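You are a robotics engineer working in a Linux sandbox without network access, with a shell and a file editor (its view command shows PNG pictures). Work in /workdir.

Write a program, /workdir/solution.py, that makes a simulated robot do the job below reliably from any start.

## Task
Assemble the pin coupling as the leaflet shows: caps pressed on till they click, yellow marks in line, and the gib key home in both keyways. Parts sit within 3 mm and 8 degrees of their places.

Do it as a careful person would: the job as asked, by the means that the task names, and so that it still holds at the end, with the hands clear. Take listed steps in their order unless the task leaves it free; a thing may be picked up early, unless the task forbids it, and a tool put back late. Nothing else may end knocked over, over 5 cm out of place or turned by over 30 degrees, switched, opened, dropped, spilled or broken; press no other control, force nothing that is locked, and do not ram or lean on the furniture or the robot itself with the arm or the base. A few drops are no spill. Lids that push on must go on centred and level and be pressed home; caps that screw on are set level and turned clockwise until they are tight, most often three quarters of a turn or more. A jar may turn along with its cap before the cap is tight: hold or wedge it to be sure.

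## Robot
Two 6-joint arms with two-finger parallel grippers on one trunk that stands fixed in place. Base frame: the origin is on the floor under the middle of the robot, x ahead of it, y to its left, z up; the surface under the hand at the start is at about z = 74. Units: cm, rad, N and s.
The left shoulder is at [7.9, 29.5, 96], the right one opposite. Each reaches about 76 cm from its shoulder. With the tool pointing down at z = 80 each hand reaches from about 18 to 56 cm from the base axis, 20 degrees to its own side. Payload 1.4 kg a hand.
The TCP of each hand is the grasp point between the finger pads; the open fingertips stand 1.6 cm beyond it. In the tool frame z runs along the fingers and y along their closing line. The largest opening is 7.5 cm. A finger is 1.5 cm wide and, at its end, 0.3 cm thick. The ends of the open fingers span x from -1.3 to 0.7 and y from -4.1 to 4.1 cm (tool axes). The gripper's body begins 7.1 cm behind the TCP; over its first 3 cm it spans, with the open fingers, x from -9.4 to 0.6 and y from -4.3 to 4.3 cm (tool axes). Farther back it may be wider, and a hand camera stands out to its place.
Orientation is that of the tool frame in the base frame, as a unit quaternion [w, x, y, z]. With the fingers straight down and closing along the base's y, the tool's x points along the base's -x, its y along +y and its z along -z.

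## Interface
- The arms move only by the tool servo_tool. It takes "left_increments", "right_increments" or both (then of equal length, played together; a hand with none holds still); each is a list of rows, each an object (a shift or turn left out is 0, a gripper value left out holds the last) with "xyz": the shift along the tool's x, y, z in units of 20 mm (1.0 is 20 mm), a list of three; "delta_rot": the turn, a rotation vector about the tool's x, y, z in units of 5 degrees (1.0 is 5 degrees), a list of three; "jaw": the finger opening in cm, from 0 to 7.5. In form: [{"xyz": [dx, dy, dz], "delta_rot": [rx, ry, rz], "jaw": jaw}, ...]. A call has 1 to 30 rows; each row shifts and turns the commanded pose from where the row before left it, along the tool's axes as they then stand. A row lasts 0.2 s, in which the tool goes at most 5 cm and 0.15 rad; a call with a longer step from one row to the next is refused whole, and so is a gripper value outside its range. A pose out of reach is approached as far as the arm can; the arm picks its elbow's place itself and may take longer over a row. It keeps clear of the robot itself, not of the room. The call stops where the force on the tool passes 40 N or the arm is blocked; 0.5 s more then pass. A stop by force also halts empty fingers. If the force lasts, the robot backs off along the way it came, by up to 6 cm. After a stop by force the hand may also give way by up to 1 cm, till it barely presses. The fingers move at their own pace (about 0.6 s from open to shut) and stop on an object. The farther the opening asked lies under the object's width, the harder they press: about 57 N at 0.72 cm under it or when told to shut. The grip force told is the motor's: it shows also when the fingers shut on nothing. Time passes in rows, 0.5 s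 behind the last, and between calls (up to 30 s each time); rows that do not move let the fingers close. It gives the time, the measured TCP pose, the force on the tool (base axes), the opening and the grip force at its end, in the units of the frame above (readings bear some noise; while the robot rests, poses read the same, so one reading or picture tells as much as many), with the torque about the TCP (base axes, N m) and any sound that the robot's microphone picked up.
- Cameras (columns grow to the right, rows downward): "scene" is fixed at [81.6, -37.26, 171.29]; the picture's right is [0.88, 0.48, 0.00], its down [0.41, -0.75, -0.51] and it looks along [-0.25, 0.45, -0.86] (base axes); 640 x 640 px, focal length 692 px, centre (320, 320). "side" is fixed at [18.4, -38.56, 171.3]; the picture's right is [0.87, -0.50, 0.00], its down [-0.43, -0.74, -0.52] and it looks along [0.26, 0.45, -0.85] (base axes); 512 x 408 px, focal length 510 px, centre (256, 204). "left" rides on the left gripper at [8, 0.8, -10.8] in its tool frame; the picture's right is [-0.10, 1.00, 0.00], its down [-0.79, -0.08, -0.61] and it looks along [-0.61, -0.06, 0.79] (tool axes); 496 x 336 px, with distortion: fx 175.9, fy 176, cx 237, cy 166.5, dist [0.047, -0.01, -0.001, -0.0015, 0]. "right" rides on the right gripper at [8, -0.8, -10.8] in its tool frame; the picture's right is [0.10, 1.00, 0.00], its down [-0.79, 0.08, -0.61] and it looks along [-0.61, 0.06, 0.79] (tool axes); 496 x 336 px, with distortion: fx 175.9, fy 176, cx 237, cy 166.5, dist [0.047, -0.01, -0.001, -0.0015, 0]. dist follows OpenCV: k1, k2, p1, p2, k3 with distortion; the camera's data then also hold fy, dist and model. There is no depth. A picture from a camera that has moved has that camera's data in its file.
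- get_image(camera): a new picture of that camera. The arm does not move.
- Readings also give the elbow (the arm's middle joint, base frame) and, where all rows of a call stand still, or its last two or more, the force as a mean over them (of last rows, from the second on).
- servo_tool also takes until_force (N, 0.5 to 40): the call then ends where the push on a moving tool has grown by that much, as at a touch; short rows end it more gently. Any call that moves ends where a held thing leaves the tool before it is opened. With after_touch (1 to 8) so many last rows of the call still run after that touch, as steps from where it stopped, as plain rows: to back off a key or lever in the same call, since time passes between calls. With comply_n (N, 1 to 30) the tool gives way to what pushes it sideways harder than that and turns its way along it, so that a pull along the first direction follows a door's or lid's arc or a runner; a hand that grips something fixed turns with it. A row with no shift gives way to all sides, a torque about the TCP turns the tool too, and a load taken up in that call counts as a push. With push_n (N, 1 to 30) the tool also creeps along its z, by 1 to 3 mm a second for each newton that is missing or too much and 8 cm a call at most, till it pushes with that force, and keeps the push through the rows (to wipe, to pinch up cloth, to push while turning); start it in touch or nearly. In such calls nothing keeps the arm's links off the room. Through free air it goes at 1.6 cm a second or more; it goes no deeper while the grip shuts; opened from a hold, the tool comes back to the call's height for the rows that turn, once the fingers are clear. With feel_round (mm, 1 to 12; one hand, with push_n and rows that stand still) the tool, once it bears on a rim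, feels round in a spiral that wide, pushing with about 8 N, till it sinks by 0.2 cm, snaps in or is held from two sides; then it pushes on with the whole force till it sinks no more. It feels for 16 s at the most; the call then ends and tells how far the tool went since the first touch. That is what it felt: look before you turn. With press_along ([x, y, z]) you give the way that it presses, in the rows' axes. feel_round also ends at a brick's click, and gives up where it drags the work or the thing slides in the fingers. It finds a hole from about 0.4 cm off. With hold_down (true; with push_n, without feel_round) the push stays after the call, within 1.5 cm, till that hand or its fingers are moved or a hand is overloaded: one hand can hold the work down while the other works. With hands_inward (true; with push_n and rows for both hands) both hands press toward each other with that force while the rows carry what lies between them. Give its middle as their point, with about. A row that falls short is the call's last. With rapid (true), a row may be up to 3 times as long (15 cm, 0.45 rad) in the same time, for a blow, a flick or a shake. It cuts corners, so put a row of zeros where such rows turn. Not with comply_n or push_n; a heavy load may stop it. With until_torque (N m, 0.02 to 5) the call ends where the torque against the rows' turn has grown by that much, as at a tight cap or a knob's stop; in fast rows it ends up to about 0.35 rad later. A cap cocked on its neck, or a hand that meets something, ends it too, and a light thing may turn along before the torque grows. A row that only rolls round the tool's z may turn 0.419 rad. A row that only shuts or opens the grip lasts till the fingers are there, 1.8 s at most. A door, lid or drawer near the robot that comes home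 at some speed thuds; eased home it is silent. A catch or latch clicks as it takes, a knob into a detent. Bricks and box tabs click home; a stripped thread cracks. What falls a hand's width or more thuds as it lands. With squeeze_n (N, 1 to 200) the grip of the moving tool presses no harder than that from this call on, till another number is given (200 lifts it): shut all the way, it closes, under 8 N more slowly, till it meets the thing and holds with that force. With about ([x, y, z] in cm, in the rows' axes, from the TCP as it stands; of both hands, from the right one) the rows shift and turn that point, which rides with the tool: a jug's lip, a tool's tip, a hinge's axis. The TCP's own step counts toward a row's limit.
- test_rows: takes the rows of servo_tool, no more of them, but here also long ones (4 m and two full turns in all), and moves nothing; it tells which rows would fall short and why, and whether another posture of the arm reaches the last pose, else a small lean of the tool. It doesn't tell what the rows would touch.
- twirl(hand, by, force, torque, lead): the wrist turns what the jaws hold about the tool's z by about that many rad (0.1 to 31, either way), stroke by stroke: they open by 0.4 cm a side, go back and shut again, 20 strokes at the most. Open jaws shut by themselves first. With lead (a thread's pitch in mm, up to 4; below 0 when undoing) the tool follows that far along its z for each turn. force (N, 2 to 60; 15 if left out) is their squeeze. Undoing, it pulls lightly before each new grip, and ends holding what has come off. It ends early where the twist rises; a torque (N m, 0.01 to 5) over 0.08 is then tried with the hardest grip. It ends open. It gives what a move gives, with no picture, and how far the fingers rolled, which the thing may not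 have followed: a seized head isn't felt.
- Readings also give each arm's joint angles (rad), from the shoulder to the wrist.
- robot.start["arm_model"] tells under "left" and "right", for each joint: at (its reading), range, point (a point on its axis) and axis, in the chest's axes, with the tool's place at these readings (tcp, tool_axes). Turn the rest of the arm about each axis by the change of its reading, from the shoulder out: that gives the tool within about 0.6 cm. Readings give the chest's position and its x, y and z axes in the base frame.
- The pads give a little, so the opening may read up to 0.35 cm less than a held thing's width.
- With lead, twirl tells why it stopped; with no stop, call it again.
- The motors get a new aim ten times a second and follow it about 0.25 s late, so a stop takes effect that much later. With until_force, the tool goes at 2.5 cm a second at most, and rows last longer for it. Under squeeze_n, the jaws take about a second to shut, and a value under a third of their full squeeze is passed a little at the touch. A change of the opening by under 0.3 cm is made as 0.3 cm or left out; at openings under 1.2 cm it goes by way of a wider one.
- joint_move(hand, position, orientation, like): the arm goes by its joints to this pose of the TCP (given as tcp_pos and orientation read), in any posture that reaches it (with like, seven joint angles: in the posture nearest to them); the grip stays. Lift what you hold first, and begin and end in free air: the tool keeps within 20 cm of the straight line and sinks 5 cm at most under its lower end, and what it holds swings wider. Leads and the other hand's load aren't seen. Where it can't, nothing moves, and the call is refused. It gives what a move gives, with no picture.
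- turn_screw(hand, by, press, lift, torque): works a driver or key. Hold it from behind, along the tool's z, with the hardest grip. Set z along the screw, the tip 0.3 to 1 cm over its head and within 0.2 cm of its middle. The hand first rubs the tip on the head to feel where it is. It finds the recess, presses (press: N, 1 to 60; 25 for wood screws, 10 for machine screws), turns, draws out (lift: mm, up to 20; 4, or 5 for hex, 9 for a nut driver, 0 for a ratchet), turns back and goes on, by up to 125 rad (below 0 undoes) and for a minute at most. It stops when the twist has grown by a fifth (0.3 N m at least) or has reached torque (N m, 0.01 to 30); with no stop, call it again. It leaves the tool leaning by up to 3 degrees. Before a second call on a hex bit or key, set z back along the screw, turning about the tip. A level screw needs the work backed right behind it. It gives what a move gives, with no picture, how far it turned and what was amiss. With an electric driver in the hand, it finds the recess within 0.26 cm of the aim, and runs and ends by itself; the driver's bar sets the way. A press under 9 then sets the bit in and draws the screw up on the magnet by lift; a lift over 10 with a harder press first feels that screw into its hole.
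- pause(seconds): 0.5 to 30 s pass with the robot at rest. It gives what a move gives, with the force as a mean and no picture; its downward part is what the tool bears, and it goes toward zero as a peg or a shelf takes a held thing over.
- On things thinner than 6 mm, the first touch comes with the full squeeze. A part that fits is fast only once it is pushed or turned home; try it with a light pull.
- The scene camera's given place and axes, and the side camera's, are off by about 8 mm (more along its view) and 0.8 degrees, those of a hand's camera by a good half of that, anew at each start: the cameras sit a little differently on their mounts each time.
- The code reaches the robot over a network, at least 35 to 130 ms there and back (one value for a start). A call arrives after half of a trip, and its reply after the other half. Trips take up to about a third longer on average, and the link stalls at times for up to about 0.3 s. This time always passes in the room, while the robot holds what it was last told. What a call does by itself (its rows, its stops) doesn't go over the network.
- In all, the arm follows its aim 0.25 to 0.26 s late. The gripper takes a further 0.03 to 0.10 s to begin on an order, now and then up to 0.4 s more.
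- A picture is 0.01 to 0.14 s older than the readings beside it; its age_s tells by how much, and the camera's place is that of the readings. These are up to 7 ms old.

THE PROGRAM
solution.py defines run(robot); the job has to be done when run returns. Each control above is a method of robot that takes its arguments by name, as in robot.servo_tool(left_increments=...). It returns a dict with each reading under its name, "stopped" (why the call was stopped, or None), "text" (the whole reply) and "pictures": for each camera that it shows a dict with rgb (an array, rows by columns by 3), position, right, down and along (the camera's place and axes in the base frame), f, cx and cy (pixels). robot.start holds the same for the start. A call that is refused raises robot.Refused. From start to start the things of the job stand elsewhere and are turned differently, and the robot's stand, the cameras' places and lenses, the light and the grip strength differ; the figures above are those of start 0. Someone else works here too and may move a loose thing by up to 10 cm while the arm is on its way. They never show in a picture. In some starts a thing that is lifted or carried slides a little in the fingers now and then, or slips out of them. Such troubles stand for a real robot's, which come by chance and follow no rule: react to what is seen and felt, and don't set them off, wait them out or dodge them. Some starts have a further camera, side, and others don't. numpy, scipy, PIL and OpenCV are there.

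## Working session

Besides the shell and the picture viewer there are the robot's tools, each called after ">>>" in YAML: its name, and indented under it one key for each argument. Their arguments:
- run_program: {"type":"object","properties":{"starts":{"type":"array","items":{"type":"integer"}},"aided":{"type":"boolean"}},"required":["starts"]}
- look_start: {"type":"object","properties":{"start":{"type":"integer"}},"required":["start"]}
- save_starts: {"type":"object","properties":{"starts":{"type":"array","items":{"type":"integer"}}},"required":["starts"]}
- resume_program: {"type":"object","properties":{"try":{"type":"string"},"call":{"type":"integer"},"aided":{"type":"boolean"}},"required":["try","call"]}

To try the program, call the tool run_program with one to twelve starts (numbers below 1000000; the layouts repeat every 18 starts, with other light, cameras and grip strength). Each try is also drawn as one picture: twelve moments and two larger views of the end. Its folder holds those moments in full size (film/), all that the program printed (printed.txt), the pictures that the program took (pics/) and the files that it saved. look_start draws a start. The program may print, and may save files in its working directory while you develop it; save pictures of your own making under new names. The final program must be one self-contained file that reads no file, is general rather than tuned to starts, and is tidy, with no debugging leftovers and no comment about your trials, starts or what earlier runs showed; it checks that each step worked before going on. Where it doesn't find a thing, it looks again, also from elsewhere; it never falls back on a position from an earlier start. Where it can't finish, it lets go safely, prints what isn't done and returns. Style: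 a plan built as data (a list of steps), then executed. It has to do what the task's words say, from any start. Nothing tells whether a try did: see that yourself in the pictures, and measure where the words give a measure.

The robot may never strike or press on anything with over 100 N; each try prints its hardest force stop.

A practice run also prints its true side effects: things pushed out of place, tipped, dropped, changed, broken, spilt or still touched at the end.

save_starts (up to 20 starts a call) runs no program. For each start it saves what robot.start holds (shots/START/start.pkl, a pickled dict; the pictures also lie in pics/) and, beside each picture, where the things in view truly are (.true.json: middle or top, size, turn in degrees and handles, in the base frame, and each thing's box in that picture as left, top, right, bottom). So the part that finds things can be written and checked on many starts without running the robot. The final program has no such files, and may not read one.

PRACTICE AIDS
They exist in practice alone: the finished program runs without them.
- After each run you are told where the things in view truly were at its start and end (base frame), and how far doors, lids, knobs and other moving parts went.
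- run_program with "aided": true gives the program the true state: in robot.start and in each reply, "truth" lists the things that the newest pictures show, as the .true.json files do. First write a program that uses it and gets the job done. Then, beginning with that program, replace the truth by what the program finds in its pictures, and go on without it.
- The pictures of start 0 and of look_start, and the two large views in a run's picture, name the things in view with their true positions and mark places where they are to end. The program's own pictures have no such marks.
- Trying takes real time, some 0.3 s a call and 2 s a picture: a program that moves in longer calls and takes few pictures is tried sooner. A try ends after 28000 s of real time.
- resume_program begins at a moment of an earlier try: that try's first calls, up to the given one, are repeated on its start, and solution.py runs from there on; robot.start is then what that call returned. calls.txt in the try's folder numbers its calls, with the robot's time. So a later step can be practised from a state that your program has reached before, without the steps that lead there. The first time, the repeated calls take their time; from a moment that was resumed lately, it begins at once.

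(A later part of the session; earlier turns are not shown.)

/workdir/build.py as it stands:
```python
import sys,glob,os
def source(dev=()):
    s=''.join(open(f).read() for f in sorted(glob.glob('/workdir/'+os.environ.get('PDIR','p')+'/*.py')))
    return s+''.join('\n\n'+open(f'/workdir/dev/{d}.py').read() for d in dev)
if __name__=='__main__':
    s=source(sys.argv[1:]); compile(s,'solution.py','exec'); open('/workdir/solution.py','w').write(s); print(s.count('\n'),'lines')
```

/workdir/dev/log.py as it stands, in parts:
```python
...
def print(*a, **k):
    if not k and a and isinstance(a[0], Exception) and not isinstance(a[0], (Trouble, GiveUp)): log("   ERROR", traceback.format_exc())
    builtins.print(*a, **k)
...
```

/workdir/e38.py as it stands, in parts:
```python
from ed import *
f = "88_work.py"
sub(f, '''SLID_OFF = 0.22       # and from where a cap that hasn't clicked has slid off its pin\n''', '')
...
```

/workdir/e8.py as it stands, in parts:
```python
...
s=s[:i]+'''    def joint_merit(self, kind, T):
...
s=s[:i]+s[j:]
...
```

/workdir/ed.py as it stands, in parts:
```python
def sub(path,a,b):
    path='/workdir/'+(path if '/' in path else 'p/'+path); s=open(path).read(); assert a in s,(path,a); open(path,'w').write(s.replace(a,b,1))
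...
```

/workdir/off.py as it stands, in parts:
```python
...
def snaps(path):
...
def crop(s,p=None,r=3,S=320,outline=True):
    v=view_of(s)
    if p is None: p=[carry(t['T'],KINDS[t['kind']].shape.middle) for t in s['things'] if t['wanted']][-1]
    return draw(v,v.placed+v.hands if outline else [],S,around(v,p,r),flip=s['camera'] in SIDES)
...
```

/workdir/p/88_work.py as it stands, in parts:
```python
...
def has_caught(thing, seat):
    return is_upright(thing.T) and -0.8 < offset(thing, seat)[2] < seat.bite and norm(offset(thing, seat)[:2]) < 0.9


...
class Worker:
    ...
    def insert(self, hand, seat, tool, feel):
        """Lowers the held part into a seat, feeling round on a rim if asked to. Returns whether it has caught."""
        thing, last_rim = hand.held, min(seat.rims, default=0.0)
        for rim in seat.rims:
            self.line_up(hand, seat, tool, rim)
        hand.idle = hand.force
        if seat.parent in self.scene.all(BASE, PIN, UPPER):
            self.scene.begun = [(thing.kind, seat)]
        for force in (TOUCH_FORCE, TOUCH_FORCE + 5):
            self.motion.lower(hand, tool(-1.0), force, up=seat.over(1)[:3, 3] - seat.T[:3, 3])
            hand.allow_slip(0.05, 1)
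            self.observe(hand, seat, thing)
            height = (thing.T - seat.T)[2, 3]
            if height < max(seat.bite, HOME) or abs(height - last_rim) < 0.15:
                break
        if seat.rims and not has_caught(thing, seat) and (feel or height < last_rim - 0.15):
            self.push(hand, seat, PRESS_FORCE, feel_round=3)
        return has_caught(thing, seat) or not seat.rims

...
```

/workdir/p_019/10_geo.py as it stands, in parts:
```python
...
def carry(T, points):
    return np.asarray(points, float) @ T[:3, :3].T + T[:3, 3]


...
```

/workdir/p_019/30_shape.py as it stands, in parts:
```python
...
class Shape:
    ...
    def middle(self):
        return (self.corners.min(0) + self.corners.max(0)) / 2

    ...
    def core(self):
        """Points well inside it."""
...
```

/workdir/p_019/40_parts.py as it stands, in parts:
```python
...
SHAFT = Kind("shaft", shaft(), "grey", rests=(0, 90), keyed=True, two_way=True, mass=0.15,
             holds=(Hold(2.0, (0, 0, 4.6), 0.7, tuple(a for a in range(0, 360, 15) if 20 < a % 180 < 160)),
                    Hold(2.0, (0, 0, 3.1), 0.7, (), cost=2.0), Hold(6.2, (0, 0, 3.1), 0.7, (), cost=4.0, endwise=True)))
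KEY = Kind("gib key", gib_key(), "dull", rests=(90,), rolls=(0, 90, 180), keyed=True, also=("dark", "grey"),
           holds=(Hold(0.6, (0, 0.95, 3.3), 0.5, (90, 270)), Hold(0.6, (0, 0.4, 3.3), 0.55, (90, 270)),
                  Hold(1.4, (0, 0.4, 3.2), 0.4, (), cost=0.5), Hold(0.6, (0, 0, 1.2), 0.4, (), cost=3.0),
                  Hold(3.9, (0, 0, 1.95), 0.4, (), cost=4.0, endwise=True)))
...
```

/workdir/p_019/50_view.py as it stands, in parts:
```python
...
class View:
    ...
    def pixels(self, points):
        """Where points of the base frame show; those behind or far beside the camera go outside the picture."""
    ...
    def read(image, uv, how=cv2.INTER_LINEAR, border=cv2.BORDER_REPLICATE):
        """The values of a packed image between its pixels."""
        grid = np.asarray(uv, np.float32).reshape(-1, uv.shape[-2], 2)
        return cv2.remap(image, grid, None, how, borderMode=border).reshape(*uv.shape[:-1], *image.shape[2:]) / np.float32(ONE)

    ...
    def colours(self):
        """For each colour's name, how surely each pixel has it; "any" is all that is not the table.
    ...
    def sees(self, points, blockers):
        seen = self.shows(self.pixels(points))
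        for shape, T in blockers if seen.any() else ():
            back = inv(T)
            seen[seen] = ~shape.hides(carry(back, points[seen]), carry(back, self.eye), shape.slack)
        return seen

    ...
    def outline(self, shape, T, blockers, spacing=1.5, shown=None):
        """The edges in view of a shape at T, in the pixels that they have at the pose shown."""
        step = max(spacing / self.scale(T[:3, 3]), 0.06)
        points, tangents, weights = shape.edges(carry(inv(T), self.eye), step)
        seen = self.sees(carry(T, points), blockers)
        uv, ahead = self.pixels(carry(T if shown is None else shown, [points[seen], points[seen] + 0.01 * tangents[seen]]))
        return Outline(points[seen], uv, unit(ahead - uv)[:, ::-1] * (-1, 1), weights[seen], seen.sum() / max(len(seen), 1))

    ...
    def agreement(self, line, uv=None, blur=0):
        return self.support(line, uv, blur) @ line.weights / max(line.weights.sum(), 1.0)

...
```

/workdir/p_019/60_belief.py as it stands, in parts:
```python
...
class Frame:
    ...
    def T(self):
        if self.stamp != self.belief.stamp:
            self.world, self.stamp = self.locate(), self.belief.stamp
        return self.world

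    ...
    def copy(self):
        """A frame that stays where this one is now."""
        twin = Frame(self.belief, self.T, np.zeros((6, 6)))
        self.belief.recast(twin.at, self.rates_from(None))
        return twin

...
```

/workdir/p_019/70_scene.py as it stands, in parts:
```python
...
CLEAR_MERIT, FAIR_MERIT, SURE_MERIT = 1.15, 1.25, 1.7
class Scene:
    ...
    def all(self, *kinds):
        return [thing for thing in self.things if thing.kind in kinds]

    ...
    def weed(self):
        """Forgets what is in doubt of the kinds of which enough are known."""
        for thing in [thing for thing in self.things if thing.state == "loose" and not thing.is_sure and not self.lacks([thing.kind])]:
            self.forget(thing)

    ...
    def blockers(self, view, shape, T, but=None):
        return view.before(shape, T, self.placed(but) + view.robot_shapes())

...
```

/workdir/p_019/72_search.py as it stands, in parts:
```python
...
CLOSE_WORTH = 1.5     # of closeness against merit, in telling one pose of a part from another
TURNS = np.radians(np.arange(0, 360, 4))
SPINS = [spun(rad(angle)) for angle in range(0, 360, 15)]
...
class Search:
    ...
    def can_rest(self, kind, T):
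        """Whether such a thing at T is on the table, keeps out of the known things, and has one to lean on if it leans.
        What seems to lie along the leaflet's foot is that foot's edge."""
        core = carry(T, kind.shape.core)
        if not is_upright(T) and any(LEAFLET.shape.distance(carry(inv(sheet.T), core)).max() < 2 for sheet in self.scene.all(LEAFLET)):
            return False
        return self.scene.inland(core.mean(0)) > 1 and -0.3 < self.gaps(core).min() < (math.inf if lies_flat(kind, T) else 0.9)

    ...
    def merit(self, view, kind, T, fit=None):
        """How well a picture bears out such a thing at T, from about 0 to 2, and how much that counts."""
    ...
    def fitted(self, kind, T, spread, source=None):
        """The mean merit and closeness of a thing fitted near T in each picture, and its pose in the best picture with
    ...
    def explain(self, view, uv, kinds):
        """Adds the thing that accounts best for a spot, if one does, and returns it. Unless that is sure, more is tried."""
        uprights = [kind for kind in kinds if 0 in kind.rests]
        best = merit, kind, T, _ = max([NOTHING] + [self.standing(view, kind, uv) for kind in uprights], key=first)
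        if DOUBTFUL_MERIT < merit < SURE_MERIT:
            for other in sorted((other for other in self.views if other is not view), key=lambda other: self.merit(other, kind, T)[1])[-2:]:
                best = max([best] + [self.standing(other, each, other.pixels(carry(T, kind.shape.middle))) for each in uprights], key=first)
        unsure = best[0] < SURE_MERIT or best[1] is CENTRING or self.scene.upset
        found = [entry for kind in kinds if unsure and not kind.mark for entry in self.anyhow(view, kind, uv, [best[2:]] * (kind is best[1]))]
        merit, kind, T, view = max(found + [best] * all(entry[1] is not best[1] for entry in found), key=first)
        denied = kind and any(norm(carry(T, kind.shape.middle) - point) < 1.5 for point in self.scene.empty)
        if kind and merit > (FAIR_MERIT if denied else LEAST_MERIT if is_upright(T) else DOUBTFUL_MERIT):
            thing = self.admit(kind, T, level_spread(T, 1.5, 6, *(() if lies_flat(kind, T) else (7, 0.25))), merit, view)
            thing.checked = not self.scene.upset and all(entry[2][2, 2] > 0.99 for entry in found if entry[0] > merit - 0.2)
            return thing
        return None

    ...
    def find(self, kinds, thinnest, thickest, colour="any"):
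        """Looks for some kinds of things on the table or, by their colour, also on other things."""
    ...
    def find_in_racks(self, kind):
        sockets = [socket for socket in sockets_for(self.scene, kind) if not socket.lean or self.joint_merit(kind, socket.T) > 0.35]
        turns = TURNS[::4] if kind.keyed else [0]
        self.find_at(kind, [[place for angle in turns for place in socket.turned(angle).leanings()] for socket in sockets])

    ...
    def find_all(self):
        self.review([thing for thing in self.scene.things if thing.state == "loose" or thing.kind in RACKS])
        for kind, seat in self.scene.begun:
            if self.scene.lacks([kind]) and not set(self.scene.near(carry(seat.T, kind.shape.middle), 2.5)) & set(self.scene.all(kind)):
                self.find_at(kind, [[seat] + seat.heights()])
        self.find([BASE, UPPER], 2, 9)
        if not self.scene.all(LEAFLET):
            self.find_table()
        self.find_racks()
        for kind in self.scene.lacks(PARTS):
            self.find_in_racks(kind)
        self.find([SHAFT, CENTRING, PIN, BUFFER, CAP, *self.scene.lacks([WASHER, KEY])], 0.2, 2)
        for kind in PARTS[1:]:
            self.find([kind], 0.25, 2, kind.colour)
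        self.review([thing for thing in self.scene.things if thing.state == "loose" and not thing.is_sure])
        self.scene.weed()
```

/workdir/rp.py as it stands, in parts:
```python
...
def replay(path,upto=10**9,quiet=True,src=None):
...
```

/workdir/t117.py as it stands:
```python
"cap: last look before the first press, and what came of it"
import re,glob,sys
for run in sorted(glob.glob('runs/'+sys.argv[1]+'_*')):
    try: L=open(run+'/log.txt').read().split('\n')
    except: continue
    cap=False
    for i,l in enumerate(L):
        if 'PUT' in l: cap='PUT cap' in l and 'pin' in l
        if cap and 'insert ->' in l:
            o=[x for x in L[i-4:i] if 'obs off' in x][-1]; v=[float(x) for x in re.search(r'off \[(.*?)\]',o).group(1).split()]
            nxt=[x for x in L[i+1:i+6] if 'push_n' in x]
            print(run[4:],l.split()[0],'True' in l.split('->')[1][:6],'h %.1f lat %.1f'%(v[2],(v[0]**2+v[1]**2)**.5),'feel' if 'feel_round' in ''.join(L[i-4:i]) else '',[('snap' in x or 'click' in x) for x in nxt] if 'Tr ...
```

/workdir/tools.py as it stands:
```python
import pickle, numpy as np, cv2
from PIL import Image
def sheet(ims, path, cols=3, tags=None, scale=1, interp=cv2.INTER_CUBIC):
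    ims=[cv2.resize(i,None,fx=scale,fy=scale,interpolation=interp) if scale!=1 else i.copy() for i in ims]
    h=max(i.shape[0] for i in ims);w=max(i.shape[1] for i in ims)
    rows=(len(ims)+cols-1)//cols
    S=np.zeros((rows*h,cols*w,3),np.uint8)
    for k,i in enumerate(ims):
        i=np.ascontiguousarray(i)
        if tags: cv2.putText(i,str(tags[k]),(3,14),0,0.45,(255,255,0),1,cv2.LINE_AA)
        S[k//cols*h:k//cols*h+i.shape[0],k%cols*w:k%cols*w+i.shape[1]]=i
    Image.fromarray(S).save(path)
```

View /workdir/v/a.png

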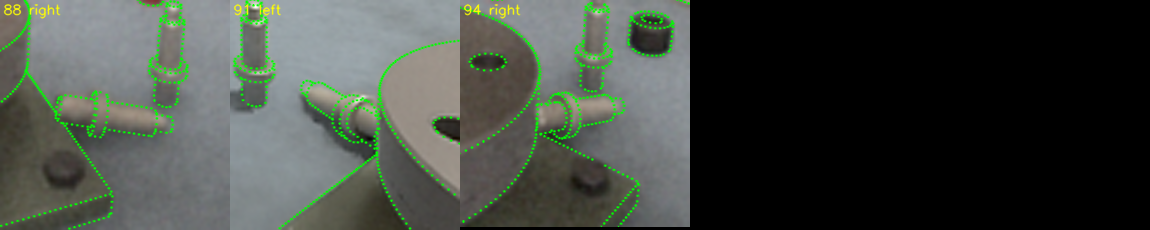

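```bash
cd /workdir && sed -n 1,149p p/50_view.py; sed -n 226,243p p/72_search.py; grep -n "is_sure" -A4 p/60_belief.py
```

```text
# ---------------------------------------------------------------- pictures

EDGE_NOISE = 0.35   # pixels
ONE = 4000          # in a packed image


def packed(image):
    """An image in fixed point, to save memory."""
    return np.rint(np.clip(image, -8, 8) * np.float32(ONE)).astype(np.int16)


def blueness(colours):
    return colours[..., 2] / colours[..., 0]


@dataclass
class Outline:
    points: np.ndarray    # in the shape's frame
    uv: np.ndarray
    normals: np.ndarray
    weights: np.ndarray
    share: float          # how much of it is in view

    def thinned(self, most):
        some = np.linspace(0, len(self.uv) - 1, min(most, len(self.uv))).astype(int)
        return Outline(self.points[some], self.uv[some], self.normals[some], self.weights[some], self.share)


@dataclass
class Fit:
    T: np.ndarray
    seen: np.ndarray      # the pose in the camera's frame that suits the picture best; it may be off along the line of sight
    H: np.ndarray         # what the picture tells of a twist from the expected pose: H twist = g
    g: np.ndarray
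    rate: float           # how well the edges agree
    surprise: float       # the squared distance from the expected pose, in deviations
    loose: bool           # whether it had to be sought over more than a few pixels
    line: Outline


class View:
    """One picture and the frame of its camera."""

    def __init__(self, picture, frame):
        self.rgb, self.frame = picture["rgb"], frame
        self.size = np.array(self.rgb.shape[1::-1])
        self.f = np.array([picture["f"], picture.get("fy", picture["f"])])
        self.c = np.array([picture["cx"], picture["cy"]]) - 0.5
        self.dist = np.array(picture.get("dist", np.zeros(5)), float)
        self.table_colour, self.fields, self.robot, self.seen = None, {}, [], {}
        self.amiss = False     # whether nothing in it, not even the lower half, is where it should be

    @property
    def eye(self):
        return self.frame.T[:3, 3]

    def robot_shapes(self):
        return [(shape, self.frame.T @ at) for shape, at in self.robot]

    def depth(self, points):
        return (points - self.eye) @ self.frame.T[:3, 2]

    def pixels(self, points):
        """Where points of the base frame show; those behind or far beside the camera go outside the picture."""
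        q = (points - self.eye) @ self.frame.T[:3, :3]
        depth = np.maximum(np.maximum(q[..., 2], 1e-6), np.hypot(q[..., 0], q[..., 1]) / 2.2)
        x, y = q[..., 0] / depth, q[..., 1] / depth
        r2 = x * x + y * y
        k1, k2, p1, p2, k3 = self.dist
        g = 1 + r2 * (k1 + r2 * (k2 + r2 * k3))
        return np.stack([x * g + 2 * p1 * x * y + p2 * (r2 + 2 * x * x),
                         y * g + 2 * p2 * x * y + p1 * (r2 + 2 * y * y)], -1) * self.f + self.c

    def on_plane(self, uv, z):
        K = np.array([[self.f[0], 0, self.c[0]], [0, self.f[1], self.c[1]], [0, 0, 1]])
        flat = cv2.undistortPoints(np.array(uv, float).reshape(-1, 1, 2), K, self.dist).reshape(-1, 2)
        rays = np.c_[flat, np.ones(len(flat))] @ self.frame.T[:3, :3].T
        return self.eye + rays * ((z - self.eye[2]) / np.minimum(rays[:, 2], -1e-3))[:, None]

    def scale(self, point):
        """Pixels to a centimetre at that point."""
        return self.f[0] / max(self.depth(point), 0.7 * norm(point - self.eye), 1.0)

    def shows(self, uv, margin=2):
        u, v = uv[..., 0], uv[..., 1]
        return (u >= margin) & (v >= margin) & (u < self.size[0] - margin - 1) & (v < self.size[1] - margin - 1)

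    @staticmethod
    def read(image, uv, how=cv2.INTER_LINEAR, border=cv2.BORDER_REPLICATE):
        """The values of a packed image between its pixels."""
        grid = np.asarray(uv, np.float32).reshape(-1, uv.shape[-2], 2)
        return cv2.remap(image, grid, None, how, borderMode=border).reshape(*uv.shape[:-1], *image.shape[2:]) / np.float32(ONE)

    def paint(self, placed, grow=0):
        """The mask of some shapes at their poses, grown by some pixels."""
        mask = np.zeros(self.rgb.shape[:2], np.uint8)
        for shape, T in placed:
            for solid in shape.solids:
                corners = carry(T, solid.corners)
                if (self.depth(corners) > 0.3).sum() > 2:
                    uv = np.round(self.pixels(corners[self.depth(corners) > 0.3]) * 8).astype(np.int32)
                    cv2.fillConvexPoly(mask, cv2.convexHull(uv), 1, shift=3)
        return cv2.dilate(mask, cv2.getStructuringElement(cv2.MORPH_ELLIPSE, (2 * grow + 1,) * 2)) > 0

    def balance(self, covered, colours):
        """Takes the table's colour as the measure of all others. It is added to those that the camera's earlier
        pictures gave, and their middle one is taken if it is unlike them."""
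        uv = np.mgrid[4:self.size[0]:8, 4:self.size[1]:8].reshape(2, -1).T
        p = self.on_plane(uv, TABLE)
        uv = uv[(abs(p[:, 0] - 52) < 22) & (abs(p[:, 1]) < 52) & ~covered[uv[:, 1], uv[:, 0]]]
        if len(uv) > 40:
            samples = cv2.blur(self.rgb.astype(np.float32), (5, 5))[uv[:, 1], uv[:, 0]] + 1
            samples = samples[samples[:, 0] >= 0.4 * np.percentile(samples[:, 0], 70)]
            colours.append(np.median(samples[blueness(samples) > 0.93 * np.percentile(blueness(samples), 85)], axis=0))
        colours = colours or [self.rgb.mean((0, 1))]
        usual, last = sorted(colours, key=blueness)[len(colours) // 2], colours[-1]
        self.table_colour = last if 0.93 < blueness(last) / blueness(usual) < 1.1 and last[0] > 0.4 * usual[0] else usual

    def balanced(self):
        """The picture in shares of the table's colour."""
        return self.rgb / self.table_colour.astype(np.float32)

    @cached_property
    def tones(self):
        """Brightness and two hue channels, in which shadows on the table hardly show."""
        r, g, b = np.moveaxis(self.balanced(), -1, 0)
        return packed(np.dstack([(r + g + b) / 3, 0.8 * (2 * r - g - b), 0.8 * (g - b)]))

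    @cached_property
    def colours(self):
        """For each colour's name, how surely each pixel has it; "any" is all that is not the table.
        "warmth" tells how much less blue than the table it is."""
        r, g, b = np.moveaxis(np.log(cv2.GaussianBlur(self.balanced(), (0, 0), 0.8) + 0.073), -1, 0)
        shade, hue = 0.07 - (r + g + b) / 3, (g - b) / np.maximum(r - b, 0.3)
        glare = (self.rgb[..., 0] > 250) * ramp(self.rgb[..., 0].astype(np.float32) - self.rgb[..., 2], 20, 40)
        vivid = np.maximum(ramp(r - b, 0.42, 0.62), glare)
        red = vivid * ramp(r - g - 0.6 * (r - b), 0.0, 0.12)
        other = np.maximum(ramp(2 * r - g - b, 0.09, 0.19), ramp(shade, 0.9, 1.2))
        fringe = np.minimum(*(cv2.dilate(image, np.ones((7, 7))) for image in (vivid, 1 - other)))     # where the two blur together
        plain, thin = (1 - vivid) * (1 - fringe), ramp(cv2.morphologyEx(shade, cv2.MORPH_TOPHAT, np.ones((13, 13))), 0.12, 0.24)
        maps = {"warmth": 2 * r - g - b, "any": other, "red": red, "tan": vivid - red, "yellow": vivid * ramp(hue, 0.61, 0.645),
                "dull": plain * np.maximum(other, thin), "grey": plain * other * ramp(shade, 1.2, 0.9),
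                "dark": (1 - vivid) * other * ramp(shade, 0.55, 0.85)}
        return {name: packed(image) for name, image in maps.items()}

    def field(self, blur):
        """Edge strength (0 to 1) times the cosine and sine of twice the edge normal's angle."""

    def merit(self, view, kind, T, fit=None):
        """How well a picture bears out such a thing at T, from about 0 to 2, and how much that counts."""
        shape, shown = kind.shape, view.shown(fit) if fit else T
        blockers = self.blockers(view, kind, T)
        line = view.outline(shape, T, blockers, 2.0, shown)
        core = view.pixels(carry(shown, shape.core[view.sees(carry(T, shape.core), blockers)]))
        if len(line.uv) < 8 or len(core) < 15:
            return 0.0, 0.0
        share = {name: view.read(colour, core).mean() for name, colour in view.colours.items()}
        fill = ramp(max(share["any"], share["dull"] * (kind is KEY)), 0.1, 0.7) * ramp(share[kind.colour], 0.05, 0.35)
        hull = cv2.convexHull(view.pixels(carry(shown, shape.corners)).astype(np.float32))[:, 0]
        rim = np.vstack([hull + s * (np.roll(hull, 1, 0) - hull) for s in (0.17, 0.5, 0.83)])
        lengths = np.tile(norm(np.roll(hull, 1, 0) - hull, axis=1), 3)
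        out = np.tile(unit(hull - np.roll(hull, 1, 0))[:, ::-1] * (1, -1), (3, 1))
        halo = self.unexplained(view, rim + 3 * out) @ lengths / lengths.sum()
        if kind.colour == "grey":
            warmth, around = (view.read(view.colours["warmth"], uv) for uv in (core, rim + 4 * out))
118:    def is_sure(self):
119-        return self.merit >= (FAIR_MERIT if self.checked or not self.kind.holds else SURE_MERIT)
120-
121-
122-OFFSETS = np.radians([0.6, 0.6, 0.6, 2.5, 2.0, 2.5])        # how far each joint may be from its motor's angle
```

```bash
cd /workdir && cat > t119.py <<'EOF'
"t119 RUN n: replay up to call n; report the explanations made from call a on"
import sys,rp,io,time,pickle
from off import np,deg,source,draw,cv2
run,a,b=sys.argv[1],int(sys.argv[2]),int(sys.argv[3])
ns=rp.replay('runs/'+run,b,src=source(['rec']))
rob=ns['ROBOT']; S=ns['Search']; carry=ns['carry']
ah=S.anyhow; ex=S.explain
def parts(s,view,kind,T):
    fit=view.fit(kind.shape,T,ns['SNUG'],s.blockers(view,kind,T))
    if not fit: return None
    shape,shown=kind.shape,view.shown(fit); bl=s.blockers(view,kind,fit.T)
    line=view.outline(shape,fit.T,bl,2.0,shown); core=view.pixels(carry(shown,shape.core[view.sees(carry(fit.T,shape.core),bl)]))
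    if len(core)<15: return None
    sh={n:round(float(view.read(c,core).mean()),2) for n,c in view.colours.items() if n in('any','grey','dull','warmth')}
    m,w=s.merit(view,kind,fit.T,fit)
    return round(float(m),2),round(float(w),2),'edges',round(float(view.agreement(line,blur=.6)/shape.contrast),2),sh
def anyhow(s,view,kind,uv,rivals):
    r=ah(s,view,kind,uv,rivals)
    if rob.n>=a and r:
        for e in sorted(r,key=lambda e:-e[0])[:3]:
            print(rob.n,kind.name,round(float(e[0]),2),carry(e[2],kind.shape.middle).round(2),e[2][:3,2].round(2))
        e=max(r,key=lambda e:e[0])
        if len(s.views)<5:
            for v in s.views: print('       ',parts(s,v,kind,e[2]))
    return r
S.anyhow=anyhow
L=ns['Lookout']; ins=L.inspect
def inspect(s,thing):
    T0=thing.T.copy(); k=thing.kind
    def explain(se,view,uv,kinds):
        print(rob.n,'inspect',k.name,carry(T0,k.shape.middle).round(2),T0[:3,2].round(2),'kinds',[x.name for x in kinds])
        print('   prior', np.round(se.fitted(k,T0,ns['SNUG'])[:2],2),[parts(se,v,k,T0) for v in se.views], se.can_rest(k,T0))
        print('   known',[(t.kind.name,t.middle.round(1),round(float(t.merit),2),t.checked) for t in se.scene.things if t.kind.name=='gib key'])
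        return ex(se,view,uv,kinds)
    S.explain=explain; ins(s,thing); S.explain=ex
L.inspect=inspect
try: ns['run'](rob)
except BaseException as e: print('ended',rob.n,type(e))
EOF
time python3 -W ignore t119.py 019_start145 86 95 2>&1 | cut -c1-330 | head -50
```

```text
47 inspect centring piece [51.5  26.24 75.1 ] [-0. -0.  1.] kinds ['centring piece']
   prior [1.9  0.69] [(1.9, 2.71, 'edges', 0.95, {'warmth': 1.68, 'any': 1.0, 'dull': 0.0, 'grey': 0.0}), (1.88, 3.55, 'edges', 0.97, {'warmth': 1.8, 'any': 1.0, 'dull': 0.0, 'grey': 0.0}), (1.93, 3.6, 'edges', 0.94, {'warmth': 1.74, 'any': 1.0, 'dull': 0.0, 'grey': 0.0})] True
   known [('gib key', array([60.1, 22. , 76.5]), 1.16, True), ('gib key', array([95.9, 15. , 74.8]), 1.36, False)]
94 inspect pin [59.11  1.44 74.72] [ 0.92 -0.36 -0.15] kinds ['pin', 'gib key']
   prior [1.25 0.39] [(1.27, 1.72, 'edges', 0.28, {'warmth': 0.46, 'any': 1.0, 'dull': 1.0, 'grey': 1.0}), (1.19, 1.96, 'edges', 0.31, {'warmth': 0.32, 'any': 0.95, 'dull': 0.99, 'grey': 0.93}), (1.34, 1.56, 'edges', 0.38, {'warmth': 0.43, 'any': 1.0, 'dull': 1.0, 'grey': 1.0})] True
   known [('gib key', array([60.1, 22. , 76.5]), 1.16, True), ('gib key', array([95.9, 15. , 74.7]), 1.36, False)]
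94 pin 1.12 [59.13  1.32 74.79] [ 0.97 -0.16 -0.19]
94 pin 1.08 [59.14  1.52 74.72] [ 0.93 -0.32 -0.15]
94 pin 1.03 [59.49  1.37 74.72] [ 0.93 -0.32 -0.15]
        (1.29, 1.81, 'edges', 0.3, {'warmth': 0.45, 'any': 1.0, 'dull': 1.0, 'grey': 1.0})
        (1.35, 1.4, 'edges', 0.4, {'warmth': 0.38, 'any': 1.0, 'dull': 1.0, 'grey': 1.0})
        (1.26, 1.87, 'edges', 0.31, {'warmth': 0.45, 'any': 1.0, 'dull': 1.0, 'grey': 1.0})
94 gib key 1.27 [59.04  1.6  74.61] [-0.81  0.57  0.16]
94 gib key 1.26 [59.23  1.48 74.3 ] [-0.81  0.58  0.  ]
94 gib key 1.23 [58.85  1.52 74.63] [ 0.93 -0.32 -0.17]
        (1.32, 1.64, 'edges', 0.35, {'warmth': 0.45, 'any': 1.0, 'dull': 1.0, 'grey': 1.0})
        (1.47, 1.53, 'edges', 0.7, {'warmth': 0.11, 'any': 0.5, 'dull': 1.0, 'grey': 0.25})
        (1.57, 1.06, 'edges', 0.57, {'warmth': 0.44, 'any': 1.0, 'dull': 1.0, 'grey': 1.0})
real	0m58.778s
user	1m5.672s
sys	0m0.232s
```

```bash
cd /workdir && cat > t120.py <<'EOF'
from off import *
run,a,b,r=sys.argv[1],int(sys.argv[2]),int(sys.argv[3]),float(sys.argv[4]); p=np.array(sys.argv[5:8],float); ims=[];tags=[]
S=[s for s in snaps('runs/'+run) if a<=s['n']<=b]
for o in (False,True):
    for s in S: ims.append(np.ascontiguousarray(crop(s,p,r,400,o))); tags.append(f"{s['n']} {s['camera']}")
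sheet(ims,'v/a.png',len(S),tags)
EOF
python3 -W ignore t120.py 019_start145 86 94 3.2 59 1.6 74.8; grep -i "pin" runs/019_start145/*.txt | head -5 | cut -c1-300; ls runs/019_start145
```

```text
runs/019_start145/log.txt:[29 39s]  FOUND ('pin', array([59.1 ,  1.42, 74.72]), 'axis', array([ 0.92, -0.36, -0.15]), 1.02, [None, None, None])
runs/019_start145/log.txt:[29 39s] SEARCHED [('lower ', [51, 4], 1.7), ('upper ', [49, -14], 1.8), ('leafle', [74, -5], 1.7), ('washer', [46, 27], 1.9), ('pin ra', [38, 31], 1.9), ('key ra', [60, 29], 1.8), ('washer', [45, 20], 1.4), ('washer', [46, 25], 1.4), ('washer', [47, 29], 1.4), ('washer', [
runs/019_start145/log.txt:[41 82s] SEARCHED [('lower ', [51, 4], 1.7), ('upper ', [49, -14], 1.8), ('leafle', [74, -5], 1.7), ('washer', [46, 27], 2.0), ('pin ra', [38, 31], 1.9), ('key ra', [60, 29], 1.9), ('washer', [45, 20], 1.6), ('washer', [46, 25], 1.5), ('washer', [47, 29], 1.3), ('washer', [
runs/019_start145/log.txt:[85 141s] STEP pin 1
runs/019_start145/log.txt:[94 160s]    forget pin [57.03  2.25 75.05]
calls.txt
film
film.png
log.txt
meta.pkl
pics
printed.txt
rec.pkl
solution.py
state_120_pin2.pkl
state_147_pin3.pkl
state_181_pin4.pkl
state_29_centringpiece.pkl
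state_85_pin1.pkl
```

View /workdir/v/a.png

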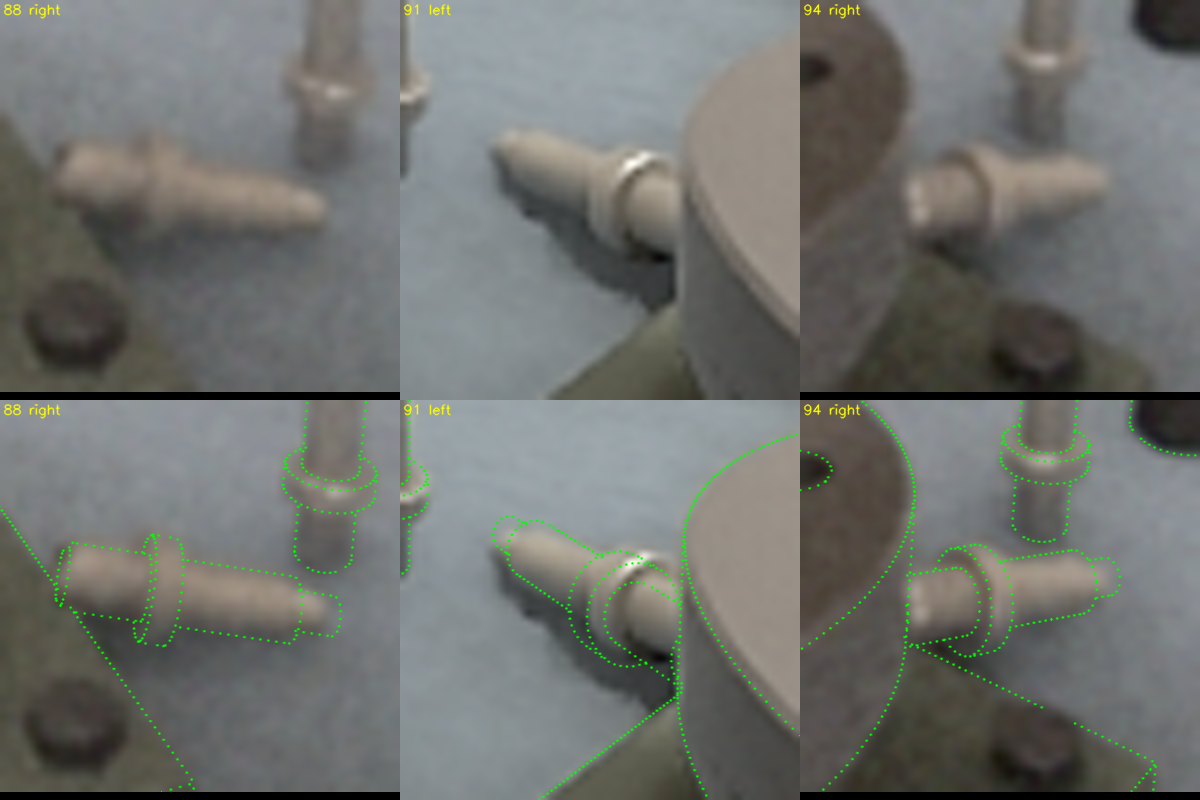

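```bash
cd /workdir && (python3 t117.py 017; python3 t117.py 019) | awk '{$1=substr($1,6); print}' | sort -k5 -n | cut -c1-80 | paste - - | column -t -s$'\t' | head -70; cat p/80_motion.py | sed -n 1,150p
```

```text
# ---------------------------------------------------------------- moving

TAKE_UP = rad(0.03)       # a joint's play is taken up for a move longer than this
LEAST_TURN = rad(1.2)     # the wrist's friction swallows a smaller turn
STIFFNESS = 13.0          # N for each cm that the hand is pushed up from its aim
TOUCH_FORCE = 8.0
ELBOW_PACE = 0.012        # rad a row: a nearly straight arm swerves if its true and its reckoned bend part faster


class Trouble(Exception):
    """A step didn't go as it should."""


class GiveUp(Exception):
    """A step can't be done."""


def rows_through(hand, aims):
    """The rows of servo_tool that lead from the first of some joint angles through the others."""
    rows, stations = [], [(chain(hand.side, q)[0], np.subtract(*np.maximum(hand.bends(q), 0))) for q in aims]
    for (a, was), (b, then) in zip(stations, stations[1:]):
        step = twist_of(inv(a) @ b)
        n = math.ceil(max(norm(step[:3]) / 4.8, norm(step[3:]) / 0.145, abs(then - was) / ELBOW_PACE, 0.1))
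        rows += [{"xyz": (turn(-i * step[3:] / n) @ step[:3] / n / 2).tolist(),
                  "delta_rot": (np.degrees(step[3:]) / n / 5).tolist()} for i in range(n)]
    return rows


def trailing(behind, way, most):
    """How far something that follows the joints loosely is behind them after they have gone a way."""
    for step in np.diff(way, axis=0):
        behind = np.clip(behind + step, -most, most)
    return behind


def steadied(hand, T, point):
    """A tool pose with the hand's present turn if that is too near to mend; a point in its frame keeps its place."""
    R = hand.T[:3, :3]
    return T if norm(turn_of(R.T @ T[:3, :3])) > LEAST_TURN else pose(carry(T, point) - R @ point, R)


class Motion:
    """Moves the hands to true poses, making up for the arms' errors, play and friction."""

    def __init__(self, robot, scene):
        self.robot, self.scene, self.clicked = robot, scene, False

    def other(self, hand):
        return next(other for other in self.scene.hands.values() if other is not hand)

    def call(self, hand, rows, **options):
        """Plays some rows and takes in the readings. Returns whether it went unstopped."""
        before = hand.q
        try:
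            reply = self.robot.servo_tool(**{hand.name + "_increments": rows}, **options)
        except self.robot.Refused as refusal:
            raise Trouble(f"a move was refused: {refusal}") from None
        self.scene.read(reply)
        self.clicked |= any(sound in str(reply.get("heard")) for sound in ("snap", "click"))
        hand.play = trailing(hand.play, [before, hand.q], PLAY)
        hand.lag = np.where(abs(hand.q - before) > TAKE_UP, np.sign(hand.q - before) * LAG, hand.lag)
        hand.stir(hand.q - before, 3 if reply["stopped"] or "push_n" in options else 1)
        if hand.held and not hand.grips(hand.hold):
            self.scene.lose(hand.held)
            name, hand.held = hand.held.kind.name, None
            raise Trouble(f"the {name} left the fingers")
        return not reply["stopped"]

    def play(self, hand, way, jaw=None, **options):
        """Takes a hand through true joint angles. Returns whether it got there."""
        q, (play, lag), first = hand.true_q, (hand.play, hand.lag), (hand.play, hand.lag)
        readings, aims = [hand.q], [hand.q + lag]
        for target in way:
            sense = np.sign(target - q)
            q, play, lag = np.where(abs(target - q) > TAKE_UP, (target, sense * PLAY, sense * LAG), (q, play, lag))
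            readings.append(hand.reading_for(target) + play)
            aims.append(readings[-1] + lag)
        rows = rows_through(hand, aims)
        if jaw is not None:
            rows[0]["jaw"] = float(min(jaw, 7.5))
        if not all(self.call(hand, rows[at:at + 30], **options) for at in range(0, len(rows), 30)):
            return False
        hand.play, hand.lag = trailing(first[0], readings[:-1] + [hand.q], PLAY), trailing(first[1], aims, LAG)
        self.scene.belief.stamp += 1
        return norm((chain(hand.side, way[-1])[0] - hand.T)[:3, 3]) < 1.5

    def jaw(self, hand, width, **options):
        self.call(hand, [{"jaw": float(min(width, 7.5))}], **options)

    def line(self, hand, *poses, step=1.0, partly=False, **options):
        """Goes straight from pose to pose; if partly, no farther than the arm reaches."""
        way = [q for a, b in zip((hand.T, *poses), poses) for q in straight(hand.side, a, b, step)]
        least = min(-0.035, hand.leeway_at(hand.true_q) - 0.005)
        within = list(takewhile(lambda q: hand.leeway_at(q) > least, way))
        if len(within) < len(way) and not partly:
            raise Trouble(f"the {hand.name} hand can't reach that far")
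        return bool(within) and self.play(hand, within, **options)

    def lower(self, hand, T, force, step=0.3, up=Z):
        """Goes level to over a pose and then down to it, unless it touches something first."""
        return self.line(hand, shifted(T, up * (up @ (hand.T - T)[:3, 3])), T, step=step, until_force=force)

    def rise(self, hand, free, height, up=Z):
        """Draws the hand straight up until it is free, and on to a height; a load on it swallows part of a lift."""
        clear, goal = shifted(hand.T, free * up), hover_of(hand, hand.T, height)
        for _ in range(3):
            self.line(hand, *[clear] * bool(hand.T[2, 3] < clear[2, 3]), goal, step=0.7, partly=True)
            if hand.T[2, 3] > goal[2, 3] - 0.5:
                return

    def press(self, hand, force, up, **options):
        """Pushes down with a force and takes the load off again."""
        self.call(hand, [{"xyz": [0, 0, 0]}] * 5, push_n=force, press_along=(-up @ hand.T[:3, :3]).tolist(), **options)
        load = (hand.force - hand.idle) @ up
        if load > 4:
            self.line(hand, shifted(hand.T, (load - 2) / STIFFNESS * up))

    def travel(self, hand, T, then=None, jaw=None):
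        """Goes to a pose by a clear way. The other hand makes room there, and at the pose that comes then."""
        other, needed = self.other(hand), balls_at(hand, T, T if then is None else then)
        for attempt, care in enumerate((1.0, 1.0, 0.5, 0.1)):
            if attempt or balls_gap(other.balls(), needed) < ARM_GAP:
                if not self.park(other, needed, 5.0 * attempt) or attempt > 2:
                    self.park(hand)
                    self.park(other, needed, 5.0 * attempt)
            way = find_way(Room(self.scene), hand, other, T, max(hand.width, jaw or 0), care)
            if way and self.play(hand, way, jaw):
                return
            needed = np.concatenate([needed, hand.balls()], axis=1)
        raise Trouble(f"no way for the {hand.name} hand")

    def park(self, hand, needed=None, spare=0.0):
        """Draws a hand back, so far that the balls that the other arm needs are free, if it can with some to spare."""
        room = Room(self.scene)
        parks = [(math.inf if needed is None else balls_gap(balls_at(hand, T), needed) - ARM_GAP, T)
                 for T in parks_of(hand.side) if room.hand_gap(T, hand.width) > 1]
        for care, (gap, T) in product(CARES, sorted(parks, key=lambda park: max(spare - park[0], 0))):
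            if gap > 0 and norm((hand.T - T)[:3, 3]) < 2:
                return True
            way = gap > 0 and find_way(room, hand, self.other(hand), T, hand.width, care)
            if way:
                return self.play(hand, way)
        return False

    def park_both(self):
        """Returns whether both hands are drawn back."""
        left, right = self.scene.hands.values()
        return (self.park(left) & self.park(right)) or (self.park(left) & self.park(right))bash: column: command not found
```

```bash
cd /workdir && (python3 t117.py 017; python3 t117.py 019) | awk '{$1=substr($1,6); print}' | sort -k5 -n > v/cap.txt; wc -l v/cap.txt; awk '$5<2.5' v/cap.txt | awk '{print $8,$9,$10}' | sort | uniq -c; awk '$5>=2.5' v/cap.txt | cut -c1-70
```

```text
173 v/cap.txt
      3 [False, False] 
      1 [False, True] 
      5 [False]  
     60 [True]  
     38 feel  
      3 feel [False, False]
      2 feel [False] 
      3 feel [True] 
start139 [509 True h 2.6 lat 0.2 [True]
start141 [634 True h 3.2 lat 3.0 [True]
start144 [604 True h 3.3 lat 1.2 [True]
start129 [645 True h 3.4 lat 0.9 [True]
start133 [637 True h 3.4 lat 0.4 [True]
start136 [752 True h 3.5 lat 1.9 feel [False]
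start136 [698 True h 3.7 lat 4.3 [True]
start132 [588 True h 3.8 lat 0.6 [True]
start143 [646 True h 3.9 lat 1.2 [False]
start138 [769 True h 4.1 lat 0.4 [False]
start141 [667 True h 4.1 lat 0.4 [True]
start142 [512 True h 4.1 lat 1.0 [True]
start126 [511 True h 4.2 lat 2.1 [True]
start135 [670 True h 4.2 lat 1.4 [False, False]
start137 [738 True h 4.2 lat 1.5 [True]
start146 [536 True h 4.2 lat 0.0 [True]
start131 [478 True h 4.3 lat 0.8 [True]
start143 [686 True h 4.3 lat 6.5 [False]
start144 [537 True h 4.3 lat 0.9 [True]
start144 [640 True h 4.3 lat 0.3 [True]
start130 [631 True h 4.4 lat 0.6 [False, False]
start137 [811 True h 4.4 lat 0.3 [True]
start125 [587 True h 4.5 lat 1.2 [False, True]
start130 [810 True h 4.5 lat 0.6 [True]
start136 [603 False h 4.5 lat 1.2
start140 [615 False h 4.6 lat 0.1
start126 [539 False h 4.7 lat 0.4
start130 [615 False h 4.7 lat 0.6
start134 [590 False h 4.7 lat 0.8
start135 [808 False h 4.7 lat 1.0
start143 [726 False h 4.7 lat 0.2
start124 [623 False h 4.8 lat 0.6
start146 [581 False h 4.8 lat 2.5 feel
start124 [503 False h 4.9 lat 0.6
start129 [673 False h 4.9 lat 0.8
start141 [545 False h 4.9 lat 1.2
start126 [501 False h 5.0 lat 1.1
start126 [591 False h 5.0 lat 2.8
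start131 [506 False h 5.2 lat 0.5
start147 [528 False h 5.2 lat 0.4
start124 [543 False h 5.4 lat 2.3
start133 [560 False h 5.5 lat 4.8
start146 [567 False h 5.6 lat 0.6
start134 [634 False h 5.8 lat 1.1
start130 [574 False h 6.0 lat 5.0
start143 [770 False h 6.1 lat 3.7
start127 [726 False h 6.3 lat 2.9
start132 [659 False h 6.3 lat 1.3
start147 [640 False h 6.3 lat 1.8
start139 [498 False h 6.5 lat 2.5
start132 [539 False h 6.6 lat 3.9
start136 [732 False h 6.8 lat 5.9
start143 [584 False h 6.8 lat 2.6
start143 [601 False h 6.8 lat 2.2 feel
start130 [764 False h 7.2 lat 2.0
start138 [712 False h 7.2 lat 3.1
start146 [494 False h 7.2 lat 1.8
start136 [785 False h 7.4 lat 7.6 feel
```

```bash
cd /workdir && cat > e39.py <<'EOF'
from ed import *
sub("88_work.py", '''        if seat.rims and not has_caught(thing, seat) and (feel or height < last_rim - 0.15):
''', '''        if seat.rims and height > seat.bite - 0.15 * seat.clicks and (feel or height < last_rim - 0.15):
''')
sub("72_search.py", '''        merit, kind, T, view = max(found + [best] * all(entry[1] is not best[1] for entry in found), key=first)
''', '''        merit, kind, T, view = max(found + [best] * all(entry[1] is not best[1] for entry in found),
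                                   key=lambda entry: entry[0] - THIN_WORTH * (entry[1] is KEY and entry[0] < SURE_MERIT))
''')
sub("72_search.py", '''TURNS = np''', '''THIN_WORTH = 0.3      # the merit that the thin key gains by fitting into the outline of any other grey part
TURNS = np''')
sub("72_search.py", '''            self.find_in_racks(kind)
        self.find([SHAFT''', '''            self.find_in_racks(kind)
        self.scene.weed()
        self.find([SHAFT''')
EOF
python3 e39.py; python3 -W ignore lg.py runs/019_start141 555 640 | cut -c1-200 | uniq | head -70; sed -n '570,578p' runs/019_start141/calls.txt | cut -c1-260
```

```text
[555 obs off [0.26 0.17 0.38] lean 0.3 low:0.77/1 pin:0.74/0 cap:0.72/1 | low:0.77/3
[555 insert -> True {'feel': True}
[556 STOP {'push_n': 25, } None F [-10.4 -6.9 24.1]{'heard': 'snap'}
[559 obs off [3.83 2.25 -0.44] lean 1.0 low:0.77/0 pin:0.56/1 cap:0.69/3 | low:0.77/2 pin:0.46/0 cap:0.37/0
[563 obs off [-0.38 -0.48 -1.17] lean 0.1 low:0.75/2 pin:1.03/8 cap:0.79/3 | low:0.76/1 cap:0.41/6
[563 judge 1.79 [1.87, 1.38] at [-0.56 -0.24 -1.18] lean 1
[563 STEP cap 3
[563 PICK cap [31.98 -29.3 74.04] right tilt 25 head -0 open 3.0 cost 0.8
[565 confirm [32.05 -29.33 74.02] rate/sur (0.89, 0.3)
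[567 confirm [32.06 -29.31 74.01] rate/sur (0.86, 1.1)
[570 STOP {uf: 14.0} row 1 (right hand): force F [-4. -2.2 6.3]
[576 STOP {'squeeze_n': 35} row 1 (right hand): the force on the tool passed its limit at 40 N (the readings are from after the stop) F [2. 0.5 -8.]
[578 TROUBLE the fingers missed the cap
[584 forget cap [32.07 -29.3 74.01]
[584 INSPECTED ('cap', array([31.94, -29.33, 74.56]), 'axis', array([0., 0., 1.]), 1.95, [0.95, 0.93, 0.97])
[584 PICK cap [35.75 -32.5 73.93] right tilt 25 head -45 open 3.0 cost 1.2
[586 confirm [35.59 -32.63 73.93] rate/sur (0.87, 0.1)
[588 confirm [35.6 -32.65 73.91] rate/sur (0.82, 0.1)
[598 STOP {'squeeze_n': 35} row 1 (right hand): the force on the tool passed its limit at 40 N (the readings are from after the stop) F [6.7 1. -16.6]
[600 TROUBLE the fingers missed the cap
[606 forget cap [35.64 -32.66 73.89]
[606 INSPECTED ('cap', array([35.8 , -32.16, 74.55]), 'axis', array([0., -0., 1.]), 1.96, [0.93, 0.95, 0.97])
[606 PICK cap [31.97 -29.41 74.02] right tilt 25 head 45 open 3.0 cost 0.9
[608 confirm [31.97 -29.2 74.] rate/sur (0.85, 0.4)
[610 confirm [31.97 -29.2 73.98] rate/sur (0.83, 0.9)
[613 STOP {uf: 14.0} row 1 (right hand): force F [7.9 -0.7 -22.5]
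[620 picked w 1.51 grip err mm/deg [-1.41 -0. -1.05 -0. 0.61 -0.08]
[622 PUT cap [48.85 0.79 81.82] (0.6,) pin
[623 watch from [-18.33 23.25 10.43] right tilt 24 head 30
[625 obs off [3.42 2.28 14.57] lean 0.5 low:0.77/2 pin:0.62/1 cap:0.71/2 | low:0.74/1 cap:0.46/6
[628 obs off [-1.01 -0.92 9.19] lean 0.6 low:0.78/3 pin:0.41/1 cap:0.67/2 | low:0.75/1 pin:0.28/0
[631 obs off [0.52 0.2 12.62] lean 0.8 low:0.75/2 pin:0.56/1 cap:0.70/0 | low:0.74/1
[632 STOP {uf: 8.0} row 9 (right hand): force F [-1.4 -0.9 -1.4]
[634 obs off [2.16 2.1 3.19] lean 1.6 low:0.76/2 pin:0.38/0 cap:0.68/1 | low:0.73/1 pin:0.38/0
[634 insert -> True {'feel': False}
[635 STOP {'push_n': 25, } None F [-1.7 -1.1 21.1]{'heard': 'snap'}
[638 obs off [6.65 4.73 -2.25] lean 1.0 low:0.77/1 cap:0.69/1 | low:0.73/1
570 576.2 s servo_tool
571 576.3 s get_image
572 577.2 s servo_tool
573 577.3 s get_image
574 578.3 s servo_tool
575 578.4 s get_image
576 579.4 s servo_tool
577 580.4 s servo_tool
578 581.8 s servo_tool
```

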